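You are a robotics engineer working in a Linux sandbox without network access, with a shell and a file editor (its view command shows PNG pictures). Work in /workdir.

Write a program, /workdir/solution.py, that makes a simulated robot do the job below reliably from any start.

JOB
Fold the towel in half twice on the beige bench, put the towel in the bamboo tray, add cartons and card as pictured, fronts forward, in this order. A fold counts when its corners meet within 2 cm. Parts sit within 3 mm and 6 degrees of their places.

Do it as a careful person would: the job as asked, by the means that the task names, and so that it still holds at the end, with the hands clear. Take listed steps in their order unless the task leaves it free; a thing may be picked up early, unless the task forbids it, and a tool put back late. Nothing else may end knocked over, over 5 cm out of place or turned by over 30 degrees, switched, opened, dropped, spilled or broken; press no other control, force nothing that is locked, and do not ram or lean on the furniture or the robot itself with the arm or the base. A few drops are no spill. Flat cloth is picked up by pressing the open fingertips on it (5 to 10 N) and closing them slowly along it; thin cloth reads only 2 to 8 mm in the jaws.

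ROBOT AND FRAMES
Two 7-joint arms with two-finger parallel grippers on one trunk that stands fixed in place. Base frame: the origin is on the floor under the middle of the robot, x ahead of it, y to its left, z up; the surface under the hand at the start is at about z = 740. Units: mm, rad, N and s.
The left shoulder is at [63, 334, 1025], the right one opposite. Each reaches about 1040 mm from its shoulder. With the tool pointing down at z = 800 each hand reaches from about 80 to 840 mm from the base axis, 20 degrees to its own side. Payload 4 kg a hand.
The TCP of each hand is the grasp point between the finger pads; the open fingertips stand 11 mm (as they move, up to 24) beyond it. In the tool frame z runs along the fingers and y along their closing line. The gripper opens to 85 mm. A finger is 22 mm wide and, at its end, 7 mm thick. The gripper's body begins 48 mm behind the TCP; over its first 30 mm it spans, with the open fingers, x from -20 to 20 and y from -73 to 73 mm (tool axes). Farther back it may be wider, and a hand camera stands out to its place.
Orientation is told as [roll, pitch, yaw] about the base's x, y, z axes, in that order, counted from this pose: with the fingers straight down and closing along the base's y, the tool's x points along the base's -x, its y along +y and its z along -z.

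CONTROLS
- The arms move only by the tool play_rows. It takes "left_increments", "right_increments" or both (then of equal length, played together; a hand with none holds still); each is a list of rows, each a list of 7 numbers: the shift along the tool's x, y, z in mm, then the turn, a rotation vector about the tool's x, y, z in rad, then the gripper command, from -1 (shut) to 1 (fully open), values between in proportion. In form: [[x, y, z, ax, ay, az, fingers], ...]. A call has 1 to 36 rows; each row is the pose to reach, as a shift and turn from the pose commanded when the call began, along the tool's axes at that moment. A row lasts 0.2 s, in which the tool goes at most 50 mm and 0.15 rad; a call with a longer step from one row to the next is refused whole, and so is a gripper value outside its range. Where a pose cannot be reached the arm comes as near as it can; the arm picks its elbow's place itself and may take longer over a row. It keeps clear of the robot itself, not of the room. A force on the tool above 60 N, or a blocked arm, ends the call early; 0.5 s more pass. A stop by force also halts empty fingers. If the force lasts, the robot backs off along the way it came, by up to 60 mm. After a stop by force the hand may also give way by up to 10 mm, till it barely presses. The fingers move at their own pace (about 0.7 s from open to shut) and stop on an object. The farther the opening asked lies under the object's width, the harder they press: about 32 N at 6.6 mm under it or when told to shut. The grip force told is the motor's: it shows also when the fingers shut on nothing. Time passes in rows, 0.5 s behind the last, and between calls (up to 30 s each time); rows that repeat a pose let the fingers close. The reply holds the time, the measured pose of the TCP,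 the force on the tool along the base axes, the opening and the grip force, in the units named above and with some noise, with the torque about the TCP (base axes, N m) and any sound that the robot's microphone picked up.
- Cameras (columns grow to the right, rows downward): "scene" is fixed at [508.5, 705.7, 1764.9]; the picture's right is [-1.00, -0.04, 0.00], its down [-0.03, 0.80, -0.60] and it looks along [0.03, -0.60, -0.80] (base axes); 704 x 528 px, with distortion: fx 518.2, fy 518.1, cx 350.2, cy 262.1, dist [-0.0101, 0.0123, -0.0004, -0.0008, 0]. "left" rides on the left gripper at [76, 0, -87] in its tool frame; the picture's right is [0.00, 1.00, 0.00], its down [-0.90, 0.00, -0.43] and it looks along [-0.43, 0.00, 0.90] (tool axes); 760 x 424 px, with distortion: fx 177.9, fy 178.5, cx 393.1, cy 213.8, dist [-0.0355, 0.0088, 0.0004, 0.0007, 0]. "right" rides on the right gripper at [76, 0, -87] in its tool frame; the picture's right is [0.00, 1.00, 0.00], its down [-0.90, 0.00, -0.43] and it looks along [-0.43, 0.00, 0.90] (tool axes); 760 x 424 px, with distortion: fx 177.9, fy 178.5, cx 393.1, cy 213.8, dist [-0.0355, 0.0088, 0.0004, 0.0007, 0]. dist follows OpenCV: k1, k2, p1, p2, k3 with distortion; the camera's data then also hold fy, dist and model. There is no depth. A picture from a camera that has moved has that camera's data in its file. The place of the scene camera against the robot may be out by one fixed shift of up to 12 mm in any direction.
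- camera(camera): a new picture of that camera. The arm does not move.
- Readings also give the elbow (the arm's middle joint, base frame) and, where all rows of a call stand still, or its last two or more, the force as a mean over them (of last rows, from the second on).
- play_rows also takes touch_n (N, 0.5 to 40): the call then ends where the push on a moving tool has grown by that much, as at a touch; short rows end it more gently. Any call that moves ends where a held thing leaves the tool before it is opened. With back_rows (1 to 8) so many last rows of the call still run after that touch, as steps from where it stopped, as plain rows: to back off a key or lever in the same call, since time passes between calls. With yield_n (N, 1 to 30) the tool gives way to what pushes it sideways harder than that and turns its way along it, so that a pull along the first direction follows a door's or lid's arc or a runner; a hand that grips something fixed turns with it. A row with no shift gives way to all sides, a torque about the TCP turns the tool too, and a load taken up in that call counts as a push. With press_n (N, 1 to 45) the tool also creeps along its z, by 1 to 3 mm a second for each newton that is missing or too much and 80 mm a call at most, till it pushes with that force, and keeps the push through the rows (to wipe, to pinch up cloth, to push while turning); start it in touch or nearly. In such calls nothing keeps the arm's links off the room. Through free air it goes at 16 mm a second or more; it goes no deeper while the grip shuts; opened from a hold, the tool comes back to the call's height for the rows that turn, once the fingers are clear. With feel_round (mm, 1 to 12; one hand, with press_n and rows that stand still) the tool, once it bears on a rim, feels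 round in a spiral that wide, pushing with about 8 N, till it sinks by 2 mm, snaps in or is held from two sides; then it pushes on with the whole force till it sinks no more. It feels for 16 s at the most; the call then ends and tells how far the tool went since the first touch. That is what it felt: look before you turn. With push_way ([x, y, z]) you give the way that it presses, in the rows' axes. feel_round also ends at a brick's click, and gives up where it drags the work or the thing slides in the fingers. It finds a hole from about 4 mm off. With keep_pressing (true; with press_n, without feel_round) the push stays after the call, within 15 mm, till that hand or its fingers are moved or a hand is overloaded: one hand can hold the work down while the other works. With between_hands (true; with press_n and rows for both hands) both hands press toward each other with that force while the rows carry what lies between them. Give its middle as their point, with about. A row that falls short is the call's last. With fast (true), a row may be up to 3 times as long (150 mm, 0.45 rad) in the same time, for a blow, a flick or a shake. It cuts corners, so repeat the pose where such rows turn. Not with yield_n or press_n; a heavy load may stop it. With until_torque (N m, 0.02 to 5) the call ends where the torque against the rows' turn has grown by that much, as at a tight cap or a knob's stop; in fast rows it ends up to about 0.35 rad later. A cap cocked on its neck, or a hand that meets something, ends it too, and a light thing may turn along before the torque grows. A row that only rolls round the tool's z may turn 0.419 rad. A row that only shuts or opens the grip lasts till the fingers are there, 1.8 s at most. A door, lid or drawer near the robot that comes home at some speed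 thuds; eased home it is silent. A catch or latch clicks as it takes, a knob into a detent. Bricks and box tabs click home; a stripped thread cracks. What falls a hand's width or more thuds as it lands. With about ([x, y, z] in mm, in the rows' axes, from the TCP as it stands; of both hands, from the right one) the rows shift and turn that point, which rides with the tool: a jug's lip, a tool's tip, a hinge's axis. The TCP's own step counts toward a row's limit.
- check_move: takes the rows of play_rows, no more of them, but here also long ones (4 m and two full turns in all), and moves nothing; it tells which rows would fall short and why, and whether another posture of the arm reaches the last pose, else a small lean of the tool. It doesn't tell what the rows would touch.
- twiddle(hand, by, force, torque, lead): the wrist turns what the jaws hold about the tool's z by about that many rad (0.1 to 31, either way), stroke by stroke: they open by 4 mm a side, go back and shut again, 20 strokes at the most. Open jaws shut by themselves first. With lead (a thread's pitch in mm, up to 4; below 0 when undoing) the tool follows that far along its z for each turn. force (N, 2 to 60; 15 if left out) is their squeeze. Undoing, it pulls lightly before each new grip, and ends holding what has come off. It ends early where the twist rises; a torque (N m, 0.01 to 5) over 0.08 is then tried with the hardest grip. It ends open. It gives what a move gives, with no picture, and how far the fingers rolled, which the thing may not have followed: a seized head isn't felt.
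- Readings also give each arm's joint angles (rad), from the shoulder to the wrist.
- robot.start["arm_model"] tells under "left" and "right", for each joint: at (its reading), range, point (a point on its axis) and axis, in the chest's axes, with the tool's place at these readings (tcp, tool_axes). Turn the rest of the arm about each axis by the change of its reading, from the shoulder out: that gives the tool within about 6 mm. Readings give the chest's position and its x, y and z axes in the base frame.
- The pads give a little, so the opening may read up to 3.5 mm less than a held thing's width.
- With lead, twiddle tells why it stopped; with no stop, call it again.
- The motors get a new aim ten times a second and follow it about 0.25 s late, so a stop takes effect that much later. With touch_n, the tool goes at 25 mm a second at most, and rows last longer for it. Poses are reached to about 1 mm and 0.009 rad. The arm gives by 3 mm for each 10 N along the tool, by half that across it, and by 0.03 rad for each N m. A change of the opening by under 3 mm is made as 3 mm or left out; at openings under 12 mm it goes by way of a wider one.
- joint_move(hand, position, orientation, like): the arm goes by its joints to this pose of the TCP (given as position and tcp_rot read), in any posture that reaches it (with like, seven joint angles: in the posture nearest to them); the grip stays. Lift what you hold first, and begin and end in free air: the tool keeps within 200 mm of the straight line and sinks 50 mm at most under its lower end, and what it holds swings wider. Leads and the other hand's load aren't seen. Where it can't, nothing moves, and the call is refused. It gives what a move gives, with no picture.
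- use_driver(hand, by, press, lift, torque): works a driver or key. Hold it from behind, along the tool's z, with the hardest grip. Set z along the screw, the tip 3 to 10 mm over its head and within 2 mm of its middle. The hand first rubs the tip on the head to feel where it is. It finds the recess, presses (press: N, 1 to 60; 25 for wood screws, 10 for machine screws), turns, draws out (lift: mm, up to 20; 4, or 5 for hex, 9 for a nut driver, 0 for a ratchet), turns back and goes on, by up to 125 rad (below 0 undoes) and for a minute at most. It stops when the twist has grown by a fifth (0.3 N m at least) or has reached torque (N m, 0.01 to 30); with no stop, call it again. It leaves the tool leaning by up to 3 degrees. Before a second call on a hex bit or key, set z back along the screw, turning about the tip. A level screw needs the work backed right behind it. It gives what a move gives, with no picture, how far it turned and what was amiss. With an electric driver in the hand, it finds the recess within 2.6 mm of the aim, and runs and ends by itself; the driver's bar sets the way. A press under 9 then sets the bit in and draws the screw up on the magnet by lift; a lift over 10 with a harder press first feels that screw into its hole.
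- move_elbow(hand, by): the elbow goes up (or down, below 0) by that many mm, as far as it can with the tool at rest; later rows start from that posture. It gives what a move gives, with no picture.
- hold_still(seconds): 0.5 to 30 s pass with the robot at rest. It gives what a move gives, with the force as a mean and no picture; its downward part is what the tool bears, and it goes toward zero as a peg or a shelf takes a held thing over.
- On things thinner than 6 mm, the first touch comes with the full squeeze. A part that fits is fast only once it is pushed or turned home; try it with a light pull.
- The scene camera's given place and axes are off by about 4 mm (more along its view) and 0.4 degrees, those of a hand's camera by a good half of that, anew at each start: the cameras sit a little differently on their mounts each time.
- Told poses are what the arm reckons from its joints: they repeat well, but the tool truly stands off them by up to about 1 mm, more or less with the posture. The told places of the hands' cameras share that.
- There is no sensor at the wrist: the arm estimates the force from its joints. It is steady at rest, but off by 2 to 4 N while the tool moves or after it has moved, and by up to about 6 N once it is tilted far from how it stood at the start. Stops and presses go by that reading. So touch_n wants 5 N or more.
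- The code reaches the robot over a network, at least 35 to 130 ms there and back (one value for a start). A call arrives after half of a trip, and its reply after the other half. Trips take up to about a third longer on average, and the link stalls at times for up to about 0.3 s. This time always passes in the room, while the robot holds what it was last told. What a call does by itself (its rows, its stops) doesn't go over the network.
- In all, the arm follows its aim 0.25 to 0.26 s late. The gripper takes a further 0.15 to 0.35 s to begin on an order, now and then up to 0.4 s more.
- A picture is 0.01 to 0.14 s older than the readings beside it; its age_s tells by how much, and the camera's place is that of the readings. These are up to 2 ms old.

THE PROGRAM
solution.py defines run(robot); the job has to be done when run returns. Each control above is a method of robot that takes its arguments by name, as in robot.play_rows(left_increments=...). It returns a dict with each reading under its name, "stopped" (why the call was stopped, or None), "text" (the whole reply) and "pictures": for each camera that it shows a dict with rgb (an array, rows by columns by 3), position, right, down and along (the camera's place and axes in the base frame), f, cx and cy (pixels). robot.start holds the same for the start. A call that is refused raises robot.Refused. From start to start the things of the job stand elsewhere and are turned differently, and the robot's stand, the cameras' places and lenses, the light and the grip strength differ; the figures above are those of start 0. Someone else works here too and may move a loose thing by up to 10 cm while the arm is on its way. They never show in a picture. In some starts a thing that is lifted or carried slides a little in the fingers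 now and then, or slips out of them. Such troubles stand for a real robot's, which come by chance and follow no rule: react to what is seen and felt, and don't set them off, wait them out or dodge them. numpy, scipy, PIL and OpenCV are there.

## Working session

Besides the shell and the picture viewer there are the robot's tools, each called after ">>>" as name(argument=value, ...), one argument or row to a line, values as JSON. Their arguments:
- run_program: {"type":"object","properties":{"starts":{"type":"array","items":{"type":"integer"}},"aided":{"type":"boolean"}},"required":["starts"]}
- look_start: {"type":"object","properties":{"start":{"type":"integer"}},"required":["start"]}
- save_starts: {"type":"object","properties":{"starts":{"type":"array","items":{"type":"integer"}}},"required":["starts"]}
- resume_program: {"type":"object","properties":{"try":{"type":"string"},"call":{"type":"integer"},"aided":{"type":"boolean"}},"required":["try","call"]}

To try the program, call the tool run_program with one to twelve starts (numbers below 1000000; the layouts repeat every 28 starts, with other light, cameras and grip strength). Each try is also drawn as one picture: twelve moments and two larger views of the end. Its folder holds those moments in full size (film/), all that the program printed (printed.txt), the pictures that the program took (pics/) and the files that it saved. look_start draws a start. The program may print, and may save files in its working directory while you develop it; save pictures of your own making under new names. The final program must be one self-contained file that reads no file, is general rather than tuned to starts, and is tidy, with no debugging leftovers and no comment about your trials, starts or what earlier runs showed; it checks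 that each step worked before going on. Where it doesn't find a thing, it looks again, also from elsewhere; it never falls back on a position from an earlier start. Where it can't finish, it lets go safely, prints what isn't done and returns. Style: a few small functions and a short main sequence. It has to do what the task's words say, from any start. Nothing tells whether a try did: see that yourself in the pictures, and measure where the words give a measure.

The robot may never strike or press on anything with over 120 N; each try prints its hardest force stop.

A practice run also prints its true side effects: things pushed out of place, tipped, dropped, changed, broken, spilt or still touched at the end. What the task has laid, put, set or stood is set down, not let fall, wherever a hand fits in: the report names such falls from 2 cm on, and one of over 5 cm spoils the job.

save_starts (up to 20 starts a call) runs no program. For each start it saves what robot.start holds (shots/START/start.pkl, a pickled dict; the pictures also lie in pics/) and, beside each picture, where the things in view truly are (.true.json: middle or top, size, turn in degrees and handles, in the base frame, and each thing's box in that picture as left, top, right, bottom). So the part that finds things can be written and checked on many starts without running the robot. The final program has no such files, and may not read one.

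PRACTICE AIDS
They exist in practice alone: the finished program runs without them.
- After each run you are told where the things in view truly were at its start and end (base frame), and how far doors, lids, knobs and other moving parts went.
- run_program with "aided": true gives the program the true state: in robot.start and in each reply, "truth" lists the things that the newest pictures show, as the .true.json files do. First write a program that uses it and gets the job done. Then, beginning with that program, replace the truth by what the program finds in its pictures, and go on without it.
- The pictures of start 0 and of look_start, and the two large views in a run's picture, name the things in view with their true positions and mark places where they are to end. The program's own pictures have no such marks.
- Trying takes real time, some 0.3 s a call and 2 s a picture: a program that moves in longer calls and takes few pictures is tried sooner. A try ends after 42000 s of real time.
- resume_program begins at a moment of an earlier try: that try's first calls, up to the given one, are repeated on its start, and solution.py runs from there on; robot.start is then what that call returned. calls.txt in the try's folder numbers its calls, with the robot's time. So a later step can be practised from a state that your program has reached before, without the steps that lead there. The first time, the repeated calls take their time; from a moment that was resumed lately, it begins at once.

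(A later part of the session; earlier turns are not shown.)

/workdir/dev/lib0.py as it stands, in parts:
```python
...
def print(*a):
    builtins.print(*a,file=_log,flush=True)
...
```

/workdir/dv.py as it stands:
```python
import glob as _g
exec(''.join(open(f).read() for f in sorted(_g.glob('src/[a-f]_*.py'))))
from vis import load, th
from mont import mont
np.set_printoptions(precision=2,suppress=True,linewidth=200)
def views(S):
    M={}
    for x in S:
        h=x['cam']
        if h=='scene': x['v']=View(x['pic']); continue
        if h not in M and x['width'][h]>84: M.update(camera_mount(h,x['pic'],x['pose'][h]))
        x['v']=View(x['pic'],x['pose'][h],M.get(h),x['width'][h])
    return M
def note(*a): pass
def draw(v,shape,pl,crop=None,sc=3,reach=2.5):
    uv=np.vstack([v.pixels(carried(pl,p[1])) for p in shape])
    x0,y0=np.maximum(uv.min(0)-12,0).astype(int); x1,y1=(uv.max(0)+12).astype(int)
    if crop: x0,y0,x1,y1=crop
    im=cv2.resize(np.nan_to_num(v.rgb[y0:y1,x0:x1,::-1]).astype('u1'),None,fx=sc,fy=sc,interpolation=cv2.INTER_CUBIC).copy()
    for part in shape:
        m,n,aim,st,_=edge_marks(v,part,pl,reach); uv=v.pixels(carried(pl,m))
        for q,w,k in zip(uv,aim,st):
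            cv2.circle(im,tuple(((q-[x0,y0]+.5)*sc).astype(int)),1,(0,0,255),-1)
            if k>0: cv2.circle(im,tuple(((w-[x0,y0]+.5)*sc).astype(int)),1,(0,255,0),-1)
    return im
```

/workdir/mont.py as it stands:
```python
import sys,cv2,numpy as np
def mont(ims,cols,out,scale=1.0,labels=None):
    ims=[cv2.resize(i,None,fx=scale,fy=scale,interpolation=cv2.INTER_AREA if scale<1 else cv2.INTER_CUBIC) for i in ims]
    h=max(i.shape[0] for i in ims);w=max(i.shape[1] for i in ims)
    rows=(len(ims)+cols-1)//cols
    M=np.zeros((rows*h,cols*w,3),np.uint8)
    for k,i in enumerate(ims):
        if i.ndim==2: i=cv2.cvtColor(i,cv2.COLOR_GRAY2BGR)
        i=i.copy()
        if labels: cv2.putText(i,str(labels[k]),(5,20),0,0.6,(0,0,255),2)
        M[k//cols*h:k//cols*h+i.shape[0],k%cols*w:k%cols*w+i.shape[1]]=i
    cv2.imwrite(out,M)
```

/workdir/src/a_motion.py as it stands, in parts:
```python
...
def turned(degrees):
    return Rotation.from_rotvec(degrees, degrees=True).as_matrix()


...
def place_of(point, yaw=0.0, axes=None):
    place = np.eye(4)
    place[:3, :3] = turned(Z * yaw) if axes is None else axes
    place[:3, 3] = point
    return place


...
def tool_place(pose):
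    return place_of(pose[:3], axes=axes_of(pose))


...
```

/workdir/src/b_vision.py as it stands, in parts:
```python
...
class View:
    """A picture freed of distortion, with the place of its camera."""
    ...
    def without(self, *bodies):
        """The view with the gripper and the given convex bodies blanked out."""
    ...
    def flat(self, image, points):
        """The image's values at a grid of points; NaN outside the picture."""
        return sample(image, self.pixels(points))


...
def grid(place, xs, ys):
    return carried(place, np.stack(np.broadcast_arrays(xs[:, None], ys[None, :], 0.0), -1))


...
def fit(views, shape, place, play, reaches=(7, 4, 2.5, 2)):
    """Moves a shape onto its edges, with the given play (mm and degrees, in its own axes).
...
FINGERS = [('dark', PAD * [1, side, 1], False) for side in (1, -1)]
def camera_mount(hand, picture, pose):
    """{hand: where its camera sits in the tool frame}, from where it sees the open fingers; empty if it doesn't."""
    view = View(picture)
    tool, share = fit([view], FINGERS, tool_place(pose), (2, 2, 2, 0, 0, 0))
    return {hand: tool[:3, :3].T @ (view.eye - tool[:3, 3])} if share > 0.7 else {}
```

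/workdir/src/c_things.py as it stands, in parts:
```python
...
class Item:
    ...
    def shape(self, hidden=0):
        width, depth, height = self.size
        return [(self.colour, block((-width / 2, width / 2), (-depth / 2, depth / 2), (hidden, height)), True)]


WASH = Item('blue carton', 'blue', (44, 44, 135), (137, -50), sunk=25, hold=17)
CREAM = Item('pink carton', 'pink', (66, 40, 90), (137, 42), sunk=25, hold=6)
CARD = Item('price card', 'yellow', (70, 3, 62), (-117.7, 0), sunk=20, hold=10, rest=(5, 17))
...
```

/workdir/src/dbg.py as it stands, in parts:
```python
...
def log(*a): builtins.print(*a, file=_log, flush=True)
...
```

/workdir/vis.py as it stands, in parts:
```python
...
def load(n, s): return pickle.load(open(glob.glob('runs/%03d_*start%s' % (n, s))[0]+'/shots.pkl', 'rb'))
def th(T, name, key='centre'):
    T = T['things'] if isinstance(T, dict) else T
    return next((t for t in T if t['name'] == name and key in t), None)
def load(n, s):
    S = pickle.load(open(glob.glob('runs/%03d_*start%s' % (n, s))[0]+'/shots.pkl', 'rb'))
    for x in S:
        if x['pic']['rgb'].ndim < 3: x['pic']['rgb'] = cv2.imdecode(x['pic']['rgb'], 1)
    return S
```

View /workdir/v/m.png

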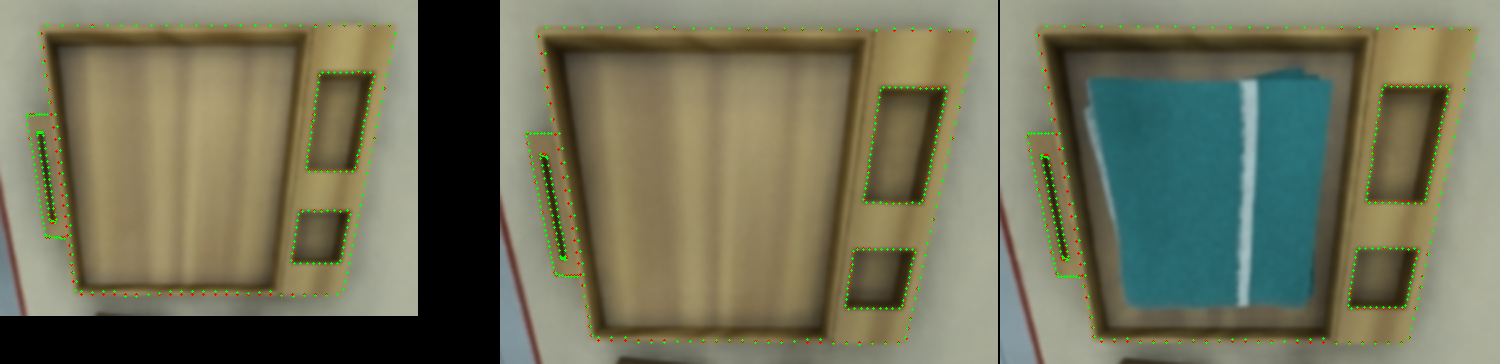

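```bash
cd /workdir; cat > t_h.py <<'E'
exec(open('dv.py').read())
import sys,glob,re
np.set_printoptions(precision=1,suppress=True,linewidth=250)
for run in (16,26):
  for f in sorted(glob.glob('runs/%03d_*/log.txt'%run)):
    s=int(re.search(r'start(\d+)',f).group(1)); S=load(run,s); out=''
    for h in ('right','left'):
      R=[]
      for x in S:
        if x['cam']==h and x['width'][h]>84:
            v=View(x['pic']); tool,sh=fit([v],FINGERS,tool_place(x['pose'][h]),(2,2,2,0,0,0))
            R.append([*(tool[:3,:3].T@(v.eye-tool[:3,3])),sh])
      if not R: continue
      R=np.array(R); G=R[R[:,3]>.7]
      out+=' %s n=%d ok=%d first=%d '%(h[0],len(R),len(G),np.argmax(R[:,3]>.7))+('med %s maxdev %s'%(np.median(G[:,:3],0),np.abs(G[:,:3]-np.median(G[:,:3],0)).max(0)) if len(G) else '')
    print(run,s,out)
E
python3 t_h.py
```

```text
16 0  r n=13 ok=12 first=0 med [ 75.2   0.3 -87.9] maxdev [0.3 0.2 1.1]
16 1  r n=13 ok=12 first=0 med [ 76.8   0.6 -84.4] maxdev [0.4 0.2 0.6]
16 11  r n=13 ok=13 first=0 med [ 78.2  -3.4 -88.5] maxdev [0.3 0.2 0.6]
16 14  r n=16 ok=13 first=0 med [ 75.6   0.7 -86.8] maxdev [0.2 0.4 0.2]
16 16  r n=13 ok=12 first=0 med [ 77.    0.1 -86.7] maxdev [0.2 0.1 0.3]
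16 2  r n=17 ok=14 first=0 med [ 75.5   1.8 -87.8] maxdev [0.1 0.2 0.2]
16 21  r n=19 ok=17 first=0 med [ 75.6  -0.3 -86.8] maxdev [0.2 0.6 0.5]
16 22  r n=13 ok=13 first=0 med [ 75.2   0.9 -89.7] maxdev [0.9 0.7 1.1]
16 4  r n=13 ok=13 first=0 med [ 74.8  -0.8 -90.2] maxdev [0.2 0.2 0.5]
16 5  r n=13 ok=10 first=0 med [ 74.7   1.  -85.2] maxdev [0.2 0.2 1.8]
16 6  r n=13 ok=12 first=0 med [ 78.1   1.4 -88.6] maxdev [0.3 0.3 0.4]
16 9  r n=13 ok=8 first=2 med [ 73.4  -1.7 -89.4] maxdev [0.2 0.2 0.7]
26 1  r n=5 ok=4 first=0 med [ 76.7   0.5 -84.7] maxdev [0.2 0.2 0.2] l n=6 ok=4 first=0 med [ 78.1   1.6 -91.9] maxdev [0.1 0.1 0.2]
26 13  r n=5 ok=4 first=0 med [ 75.6  -1.7 -87.1] maxdev [0.4 0.1 0.4] l n=6 ok=5 first=0 med [ 75.    1.7 -86.6] maxdev [0.1 0.1 0.1]
26 15  r n=5 ok=0 first=0  l n=7 ok=6 first=0 med [ 75.1   3.5 -88.8] maxdev [0.1 0.1 0.1]
26 16  r n=4 ok=3 first=0 med [ 77.    0.1 -86.9] maxdev [0.1 0.1 0. ] l n=6 ok=5 first=0 med [ 76.1  -0.  -88. ] maxdev [0.2 0.1 0.2]
26 17  r n=5 ok=4 first=0 med [ 71.8  -0.3 -84.3] maxdev [0.6 0.1 1.2] l n=5 ok=3 first=0 med [ 75.   -1.4 -85. ] maxdev [0.1 0.1 0.2]
26 18  r n=5 ok=4 first=0 med [ 74.3  -2.9 -89.1] maxdev [0.1 0.2 0.3] l n=5 ok=3 first=0 med [ 76.5  -0.3 -88.9] maxdev [0.2 0.  0.3]
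26 19  r n=5 ok=1 first=4 med [ 74.4  -3.3 -86.6] maxdev [0. 0. 0.] l n=7 ok=5 first=0 med [ 76.3   2.6 -90.6] maxdev [0.1 0.1 0.2]
26 2  r n=5 ok=4 first=0 med [ 75.4   1.8 -87.8] maxdev [0.  0.1 0.3] l n=7 ok=5 first=0 med [ 77.2  -1.  -91.2] maxdev [0.2 0.1 0.4]
26 20  r n=4 ok=4 first=0 med [ 75.   -1.9 -85. ] maxdev [0.2 0.2 0.1] l n=6 ok=4 first=0 med [ 76.3  -1.  -92.6] maxdev [0.3 0.1 0.2]
26 21  r n=5 ok=4 first=0 med [ 75.6  -0.2 -87.2] maxdev [0.4 0.1 0.5] l n=5 ok=4 first=0 med [ 73.4  -0.7 -84.1] maxdev [0.2 0.1 0.2]
26 3  r n=5 ok=3 first=0 med [ 74.7   0.2 -89.6] maxdev [0.1 0.1 0.3] l n=6 ok=4 first=0 med [ 75.   -1.8 -84.4] maxdev [0.1 0.  0.2]
26 4  r n=5 ok=4 first=0 med [ 74.8  -0.9 -89.8] maxdev [0.2 0.1 0.4] l n=5 ok=4 first=0 med [ 75.4  -0.4 -87.5] maxdev [0.1 0.1 0.4]
```

```bash
cd /workdir; cat > t_h.py <<'E'
exec(open('dv.py').read())
ims=[]
for s in (15,19,20):
    S=load(26,s)
    for x in [x for x in S if x['cam']=='right' and x['width']['right']>84][:4:2]:
        v=View(x['pic']); T=tool_place(x['pose']['right'])
        for rr in ((7,4,2.5,2),(12,8,5,3,2)):
            tool,sh=fit([v],FINGERS,T,(2,2,2,0,0,0),rr); print(s,tool[:3,:3].T@(v.eye-tool[:3,3]),'%.2f'%sh,end=' | ')
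        print(); tool,sh=fit([v],FINGERS,T,(2,2,2,0,0,0))
        ims.append(draw(v,FINGERS,tool,sc=3))
mont(ims,2,'v/m.png',1)
E
python3 t_h.py
```

```text
15 [ 78.27  -1.97 -85.77] 0.35 | 15 [ 74.95  -4.44 -88.64] 0.91 | 
15 [ 78.6   -2.55 -93.72] 0.61 | 15 [ 74.9   -4.44 -88.55] 0.70 | 
19 [ 77.37  -1.32 -90.64] 0.58 | 19 [ 74.    -3.27 -86.08] 0.91 | 
19 [ 73.75  -3.32 -86.65] 0.61 | 19 [ 73.74  -3.32 -86.64] 0.60 | 
20 [ 75.02  -1.66 -85.01] 0.89 | 20 [ 75.02  -1.66 -84.99] 0.89 | 
20 [ 75.14  -2.05 -85.14] 0.81 | 20 [ 75.16  -2.05 -85.12] 0.81 | 
```

View /workdir/v/m.png

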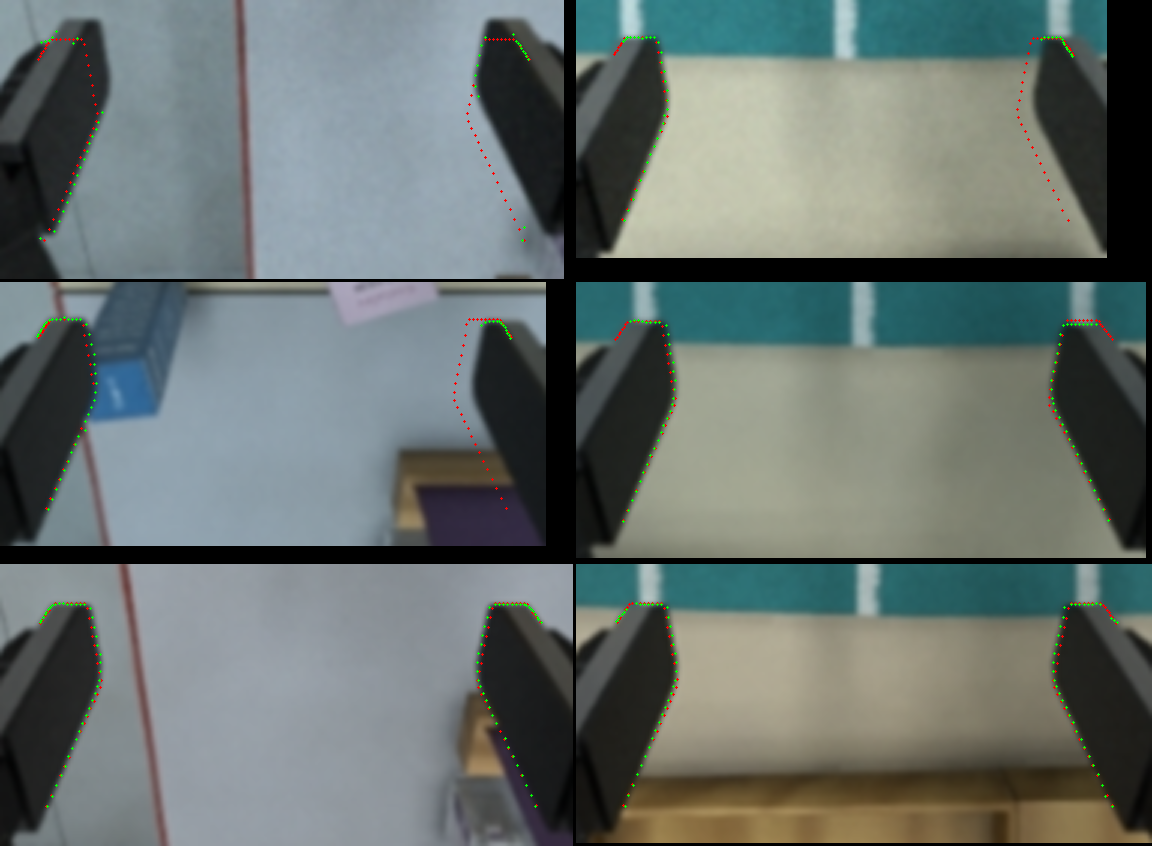

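```bash
cd /workdir; ls runs | sed 's/_start/ /' | awk '{a[$1]=a[$1]" "$2} END{for(k in a) print k,a[k]}' | sort | head -14; ls runs/016_start2; grep -l -i 'leaves\|left the\|slip' runs/01[3-6]_*/log.txt; grep -h -i -B3 -A3 'left the\|slip' runs/01[3-6]_*/log.txt | cut -c1-330 | head -60
```

```text
003  13
004  13
005  18
006  18
007  18
008  102 18 46 74
009  102 130 158 18 186 214 46 74
010  102 130 158 18 46 74
011  102 130 158 18 186 214 242 270 298 326 46 74
012  102 130 158 18 186 214 242 270 298 326 46 74
013  102 130 158 18 186 214 242 270 298 326 46 74
014  102 130 158 18 186 214 242 270 298 326 46 74
015  0 1 11 14 16 2 21 22 4 5 6 9
016  0 1 11 14 16 2 21 22 4 5 6 9
calls.txt
film
film.png
log.txt
pics
printed.txt
shots.pkl
solution.py
runs/015_start22/log.txt
runs/015_start4/log.txt
runs/016_start2/log.txt
runs/016_start6/log.txt
  [41] r [694,-156,813,4,0,0] e=[-0.6,0.7,0.5,0.0,0.0,-0.1] F=[-0.5,0.2,0.2] w=39.7 ff=4.9 q7=2.6 q3=-0.8 []  
  pic 15 right small cream carton held
HELD small cream carton 39.7 4.9 {'name': 'small cream carton', 'centre': [695.0, -156.0, 785.0], 'size': [66.0, 40.0, 90.0], 'yaw': 4.0, 'tilt': 0, 'foot_top_z': [740.0, 830.0]}
  [42] r [695,-155,894,4,0,0] e=[0.2,1.0,0.7,0.1,0.1,0.0] F=[-0.4,-0.4,0.4] w=38.4 ff=0.1 q7=2.7 q3=-0.8 [] stopped in row 4 (right hand): the held thing left the tool; the commanded pose is now the measured one NOTE ['stopped in row 4 (right hand): the held thing left the tool; the commanded pose is now the measured one']
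  pic 16 right small cream carton lifted
  [46] r [610,-57,851,-90,0,0] e=[0.1,0.5,0.2,-0.0,0.1,-0.0] F=[0.0,0.1,0.9] w=38.4 ff=0.0 q7=0.9 q3=-0.4 []  
  pic 17 right small cream carton over
--
  [56] r [404,-374,797,-147,0,0] e=[0.0,0.0,0.1,0.0,0.0,0.0] F=[-0.1,-1.1,0.8] w=2.9 ff=30.8 q7=0.5 q3=-0.2 []  
  pic 23 right price card held
HELD price card 2.9 30.8 {'name': 'price card', 'centre': [403.0, -373.0, 776.0], 'size': [70.0, 3.0, 62.0], 'yaw': -147.0, 'tilt': 0, 'foot_top_z': [745.0, 807.0]}
  [58] r [404,-374,871,-147,0,0] e=[0.4,-0.4,-0.6,-0.0,-0.0,-0.2] F=[-0.6,-0.7,0.0] w=0.0 ff=29.0 q7=0.6 q3=-0.3 [] stopped in row 4 (right hand): the held thing left the tool; the commanded pose is now the measured one NOTE ['stopped in row 4 (right hand): the held thing left the tool; the commanded pose is now the measured one
  pic 24 right price card lifted
  [60] r [336,-196,829,-90,0,0] e=[-0.7,0.6,-0.8,-0.1,-0.2,0.0] F=[-0.2,-2.3,0.7] w=0.0 ff=29.0 q7=0.7 q3=-0.5 []  
  pic 25 right price card over
--
> pick blue = <-0.1,0.0,118.3|180.0>
> way_round = None
  [25] r [499,-486,961,-134,0,0] e=[0.6,0.1,0.8,0.0,-0.0,0.4] F=[-1.0,0.7,-1.3] w=40.1 ff=0.0 q7=1.1 q3=-0.1 []  
  [25] r [508,-479,961,-132,0,0] e=[-200.5,-176.7,0.4,-42.2,-0.5,-0.1] F=[-1.1,-0.3,-0.1] w=40.1 ff=0.0 q7=1.1 q3=-0.1 [] stopped in row 1 (right hand): the held thing left the tool; the commanded pose is now the measured one NOTE ['stopped in row 1 (right hand): the held thing left the tool; the commanded pose is now the measur
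# trouble stopped in row 1 (right hand): the held thing left the tool; the commanded pose is now the measured one
  [26] r [508,-478,960,-132,0,0] e=[0.3,0.3,-0.4,-0.0,0.0,0.1] F=[-0.6,0.2,0.0] w=63.9 ff=0.0 q7=1.1 q3=-0.1 []  
  [28] r [507,-478,1012,-132,0,0] e=[-0.5,0.0,0.0,0.0,0.0,0.0] F=[0.3,0.8,-0.6] w=63.9 ff=0.0 q7=1.1 q3=-0.1 []  
  [30] r [591,-312,970,-90,0,0] e=[0.1,0.1,0.1,-0.0,0.0,0.1] F=[-0.5,-1.1,1.7] w=85.3 ff=0.1 q7=1.4 q3=-0.3 []  
--
  [25] r [423,-435,857,-178,0,0] e=[-0.3,0.3,0.3,0.1,-0.2,-0.4] F=[0.0,1.8,0.8] w=43.5 ff=7.7 q7=0.5 q3=0.3 []  
> pick blue = <-1.0,0.0,117.6|180.0>
> way_round = [499.88,-320.46]
  [27] r [423,-435,908,-179,0,0] e=[0.0,-0.1,0.6,-0.1,0.1,-0.1] F=[0.0,1.6,0.2] w=40.1 ff=0.0 q7=0.4 q3=0.3 [] stopped in row 4 (right hand): the held thing left the tool; the commanded pose is now the measured one NOTE ['stopped in row 4 (right hand): the held thing left the tool; the commanded pose is now the measured one']
# trouble stopped in row 4 (right hand): the held thing left the tool; the commanded pose is now the measured one
  [28] r [423,-435,908,-178,0,0] e=[0.1,0.2,0.3,0.1,-0.0,0.1] F=[-0.1,1.8,0.1] w=64.0 ff=0.0 q7=0.4 q3=0.3 []  
  [29] r [423,-435,960,-178,0,0] e=[0.1,-0.8,0.0,-0.0,0.0,-0.1] F=[-0.4,0.3,0.2] w=64.0 ff=0.1 q7=0.4 q3=0.3 []  
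  [32] r [543,-260,969,-90,0,0] e=[-0.2,1.0,-0.2,0.2,-0.0,0.1] F=[0.8,2.2,-0.1] w=84.0 ff=0.1 q7=1.4 q3=-0.1 []  
```

```bash
cd /workdir; sed -i 's/tool, share = fit(\[view\], FINGERS, tool_place(pose), (2, 2, 2, 0, 0, 0))/tool, share = fit([view], FINGERS, tool_place(pose), (2, 2, 2, 0, 0, 0), (16, 10, 6, 4, 2.5, 2))/; s/if share > 0.7 else {}/if share > 0.75 else {}/' src/b_vision.py; cat > t_h.py <<'E'
exec(open('dv.py').read())
import glob,re
from scipy.spatial.transform import Rotation as R
names={'large wash carton':WASH,'small cream carton':CREAM,'price card':CARD}
best={}
for f in sorted(glob.glob('runs/016_*/log.txt')):
    s=int(re.search(r'start(\d+)',f).group(1)); S=load(16,s); views(S)
    for x in S:
        for n,it in names.items():
            t=th(x['truth'],n)
            if not t or t.get('tilt',0)>3 or x['width']['right']<84: continue
            w,d,h=it.size; pl=place_of(np.array(t['centre'])-Z*h/2,t['yaw']); v=x['v']
            for k,(turn,a,b) in enumerate([(0,w,d),(90,d,w),(180,w,d),(270,d,w)]):
                fr=pl@place_of([0,0,0],turn)@place_of([0,-b/2,h/2],axes=turned(X*90))
                to=v.eye-fr[:3,3]; sc=(to@fr[:3,2])/np.linalg.norm(to)**3
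                pts=grid(fr,np.arange(-a/2-3,a/2+3,.33),np.arange(h/2+3,-h/2-3,-.33)).transpose(1,0,2)
                im=v.flat(v.without().rgb,pts)
                if np.isnan(im).mean()<.02 and sc>best.get((n,k),(0,))[0]: best[n,k]=(sc,np.nan_to_num(im)[...,::-1].astype('u1'))
ims=[best[k][1] for k in sorted(best)]; H=max(i.shape[0] for i in ims)
cv2.imwrite('v/m.png',np.hstack([np.pad(i,((0,H-i.shape[0]),(0,6),(0,0))) for i in ims])); print(sorted(best))
for r,s in ((15,4),(15,22),(16,2),(16,6)):
    x=load(r,s)[-1]; print(r,s,[(t['name'][:11],t['centre'],t.get('yaw'),t.get('tilt')) for t in (x['truth']['things'] if isinstance(x['truth'],dict) else x['truth']) if t['name'] in names])
E
python3 t_h.py
```

```text
[('large wash carton', 0), ('large wash carton', 1), ('large wash carton', 2), ('large wash carton', 3), ('price card', 0), ('price card', 1), ('price card', 2), ('price card', 3), ('small cream carton', 0), ('small cream carton', 1), ('small cream carton', 2), ('small cream carton', 3)]
15 4 [('price card', [403.0, -373.0, 776.0], -147.0, 0), ('small cream', [611.0, -161.0, 815.0], -90.0, 0), ('large wash ', [591.0, -247.0, 813.0], -90.0, 0)]
15 22 [('price card', [354.0, -101.0, 777.0], -90.0, 3), ('small cream', [695.0, -158.0, 785.0], 4.0, 0), ('large wash ', [612.0, -244.0, 782.0], 90.0, 108)]
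16 2 [('price card', [493.0, -417.0, 776.0], -179.0, 0), ('small cream', [596.0, -431.0, 785.0], 150.0, 0), ('large wash ', [411.0, -541.0, 762.0], 4.0, 90)]
16 6 [('price card', [405.0, -203.0, 777.0], -90.0, 2), ('small cream', [659.0, -160.0, 791.0], -90.0, 0), ('large wash ', [660.0, -251.0, 813.0], -90.0, 0)]
```

View /workdir/v/m.png

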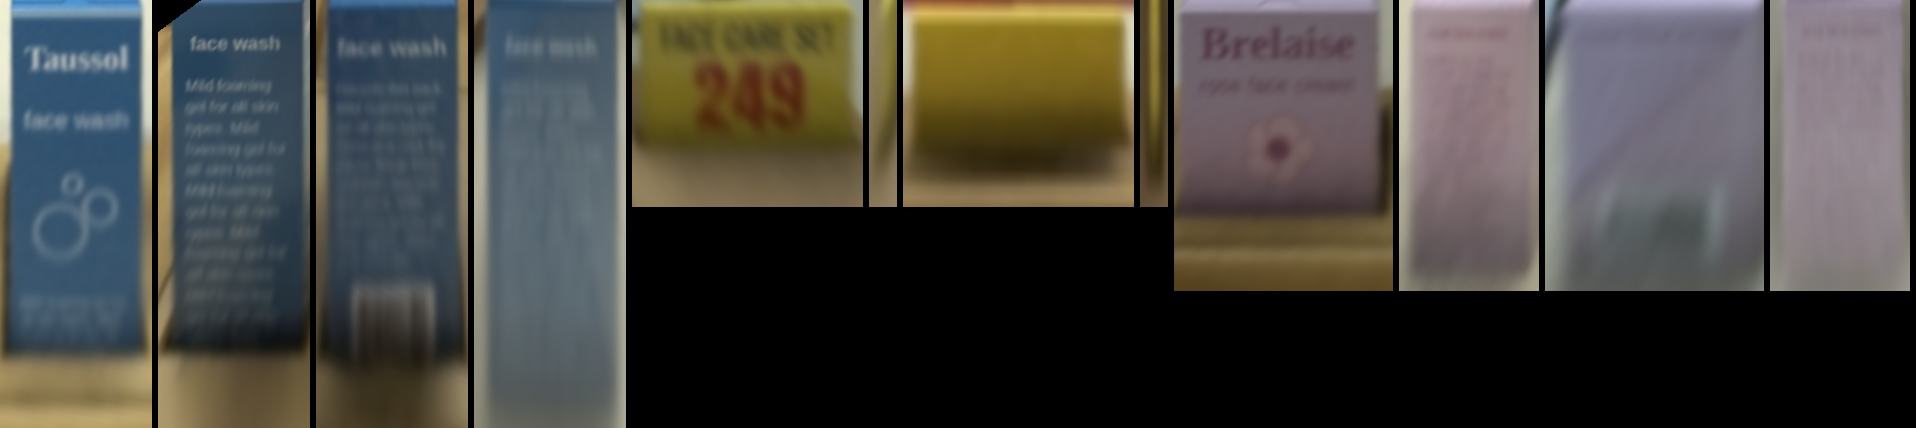

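```bash
cd /workdir; for r in 026 025 023; do for f in runs/${r}_*/log.txt; do grep -E '^cloth|^GAP1|^GAP (fold2|tray)' $f | tail -6 | sed -E 's/cloth \[[^]]*\] [-0-9.]* /c/; s/ True//; s/GAP1 top-bottom right (\[[^]]*\]).*/\1/; s/GAP (fold2|tray) ([0-9]*).*/g\2/; s/, /,/g; s/  */ /g' | tr '\n' ' '; echo; done; done | cut -c1-130
```

```text
c[165.4 330.2] 0.94 [7,13,7] c[166. 167.5] 0.93 g14 c[180.2 181.2] 0.91 g16 
c[167.5 325. ] 0.95 [7,7,7] c[170.6 168.6] 0.93 g14 c[189.4 185.8] 0.94 g17 
c[165.6 324.3] 0.95 [5,7,7] c[164.5 164.5] 0.95 g14 c[184. 173.5] 0.91 g17 
c[167.2 325.4] 0.95 [6,6,7] c[164.7 167.4] 0.95 g12 c[170.4 181.3] 0.92 g14 
c[165.4 326.9] 0.95 [6,10,7] c[164.5 166.9] 0.94 g14 c[183.2 187. ] 0.91 g17 
c[164.9 328. ] 0.96 [5,8,7] c[164.5 166. ] 0.95 g16 c[188.5 184. ] 0.96 g12 
c[166.8 327.4] 0.94 [6,12,7] c[168. 166.1] 0.93 g15 c[191.5 187. ] 0.96 g22 
c[161.1 329.3] 0.95 [6,12,7] c[164.5 163. ] 0.95 g12 c[188.5 182.5] 0.96 g16 
c[164.5 328. ] 0.96 [8,10,7] c[163. 166.] 0.94 g15 c[186.7 182.7] 0.91 g15 
c[165.4 325.6] 0.95 [4,9,7] c[170.9 168.5] 0.94 g14 c[187.3 188.2] 0.95 g15 
c[166.8 325.9] 0.94 [3,8,7] c[166.1 169.3] 0.95 g14 c[184. 185.5] 0.99 g18 
c[167. 329.6] 0.94 [7,13,7] c[164.5 166. ] 0.94 g12 c[187.4 181.2] 0.94 g14 
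c[167.2 329.4] 0.93 [4,0,6] c[170.5 176.5] 0.91 g24 c[185.5 185.5] 0.92 g25 
c[167.9 326.3] 0.94 [2,0,6] c[169.8 171.7] 0.94 g34 c[191.1 188.7] 0.89 g35 
c[168.4 323.8] 0.95 [6,1,7] c[164.5 181. ] 0.93 g31 c[184.9 187.4] 0.94 g29 
c[167.7 325.2] 0.95 [8,2,7] c[165.6 174.3] 0.96 g39 c[175. 172.] 0.92 g29 
c[166.5 325. ] 0.95 [5,0,6] c[168.3 174.2] 0.95 g47 c[171.9 171.7] 0.95 g35 
c[164.8 326.8] 0.96 [4,10,7] c[165.4 175.5] 0.92 g35 c[184.4 189.3] 0.96 g38 
c[323.5 322.4] 0.97 
c[166.7 326.4] 0.95 [3,0,6] c[180.1 172.7] 0.90 g48 c[185.5 173.5] 0.89 g34 
c[166.8 322.5] 0.95 [5,2,7] c[163. 178.] 0.93 g32 c[178.5 166. ] 0.91 g42 
c[166. 326.5] 0.96 [5,8,7] c[166. 175.] 0.94 g34 c[187. 190.] 0.96 g42 
c[167.9 325.3] 0.94 [7,8,7] c[166. 174.7] 0.92 g27 c[187. 188.5] 0.96 g20 
c[166.7 331.1] 0.94 [4,1,7] c[181.2 174.6] 0.89 g47 c[190.5 174.2] 0.86 g41 
c[170.7 328.6] 0.94 [24,7,2] c[163.4 168.4] 0.95 g18 c[172. 168.4] 0.94 g18 
c[167.8 326.4] 0.94 [4,0,7] c[164.6 169.7] 0.95 g16 c[181. 178.] 0.89 g22 
c[168.5 324.3] 0.95 [2,1,7] c[163. 175.] 0.95 g17 c[167.2 176.8] 0.94 g22 
c[164.7 332.5] 0.94 [3,0,7] c[164.3 172.2] 0.94 g15 c[178.4 181. ] 0.88 g15 
c[166. 328.] 0.94 [4,0,7] c[182.8 178. ] 0.82 g103 c[179.4 175.9] 0.86 g91 
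c[168.4 323.1] 0.95 [1,-1,6] c[170.5 185.5] 0.88 g66 c[185.5 191.5] 0.92 g61 
c[175.3 328.3] 0.92 [32,14,0] c[167.5 176.4] 0.91 g21 c[188.5 190. ] 0.97 g21 
c[167.5 323.5] 0.95 [2,-3,6] c[163.2 173.8] 0.93 g19 c[165. 172.1] 0.92 g22 
c[166.5 327.7] 0.94 [4,0,6] c[183.3 243.3] 0.74 g188 c[199.7 245.5] 0.75 g180 
c[166.9 326.6] 0.96 [2,-1,6] c[167.5 174.6] 0.93 g17 c[190. 191.5] 0.95 g19 
c[175. 331.] 0.93 [37,17,0] c[172.1 166.6] 0.95 g33 c[191.4 181.6] 0.91 g31 
c[165.5 330. ] 0.95 [2,0,6] c[163. 172.] 0.95 g17 c[185.7 182.8] 0.94 g20 
```

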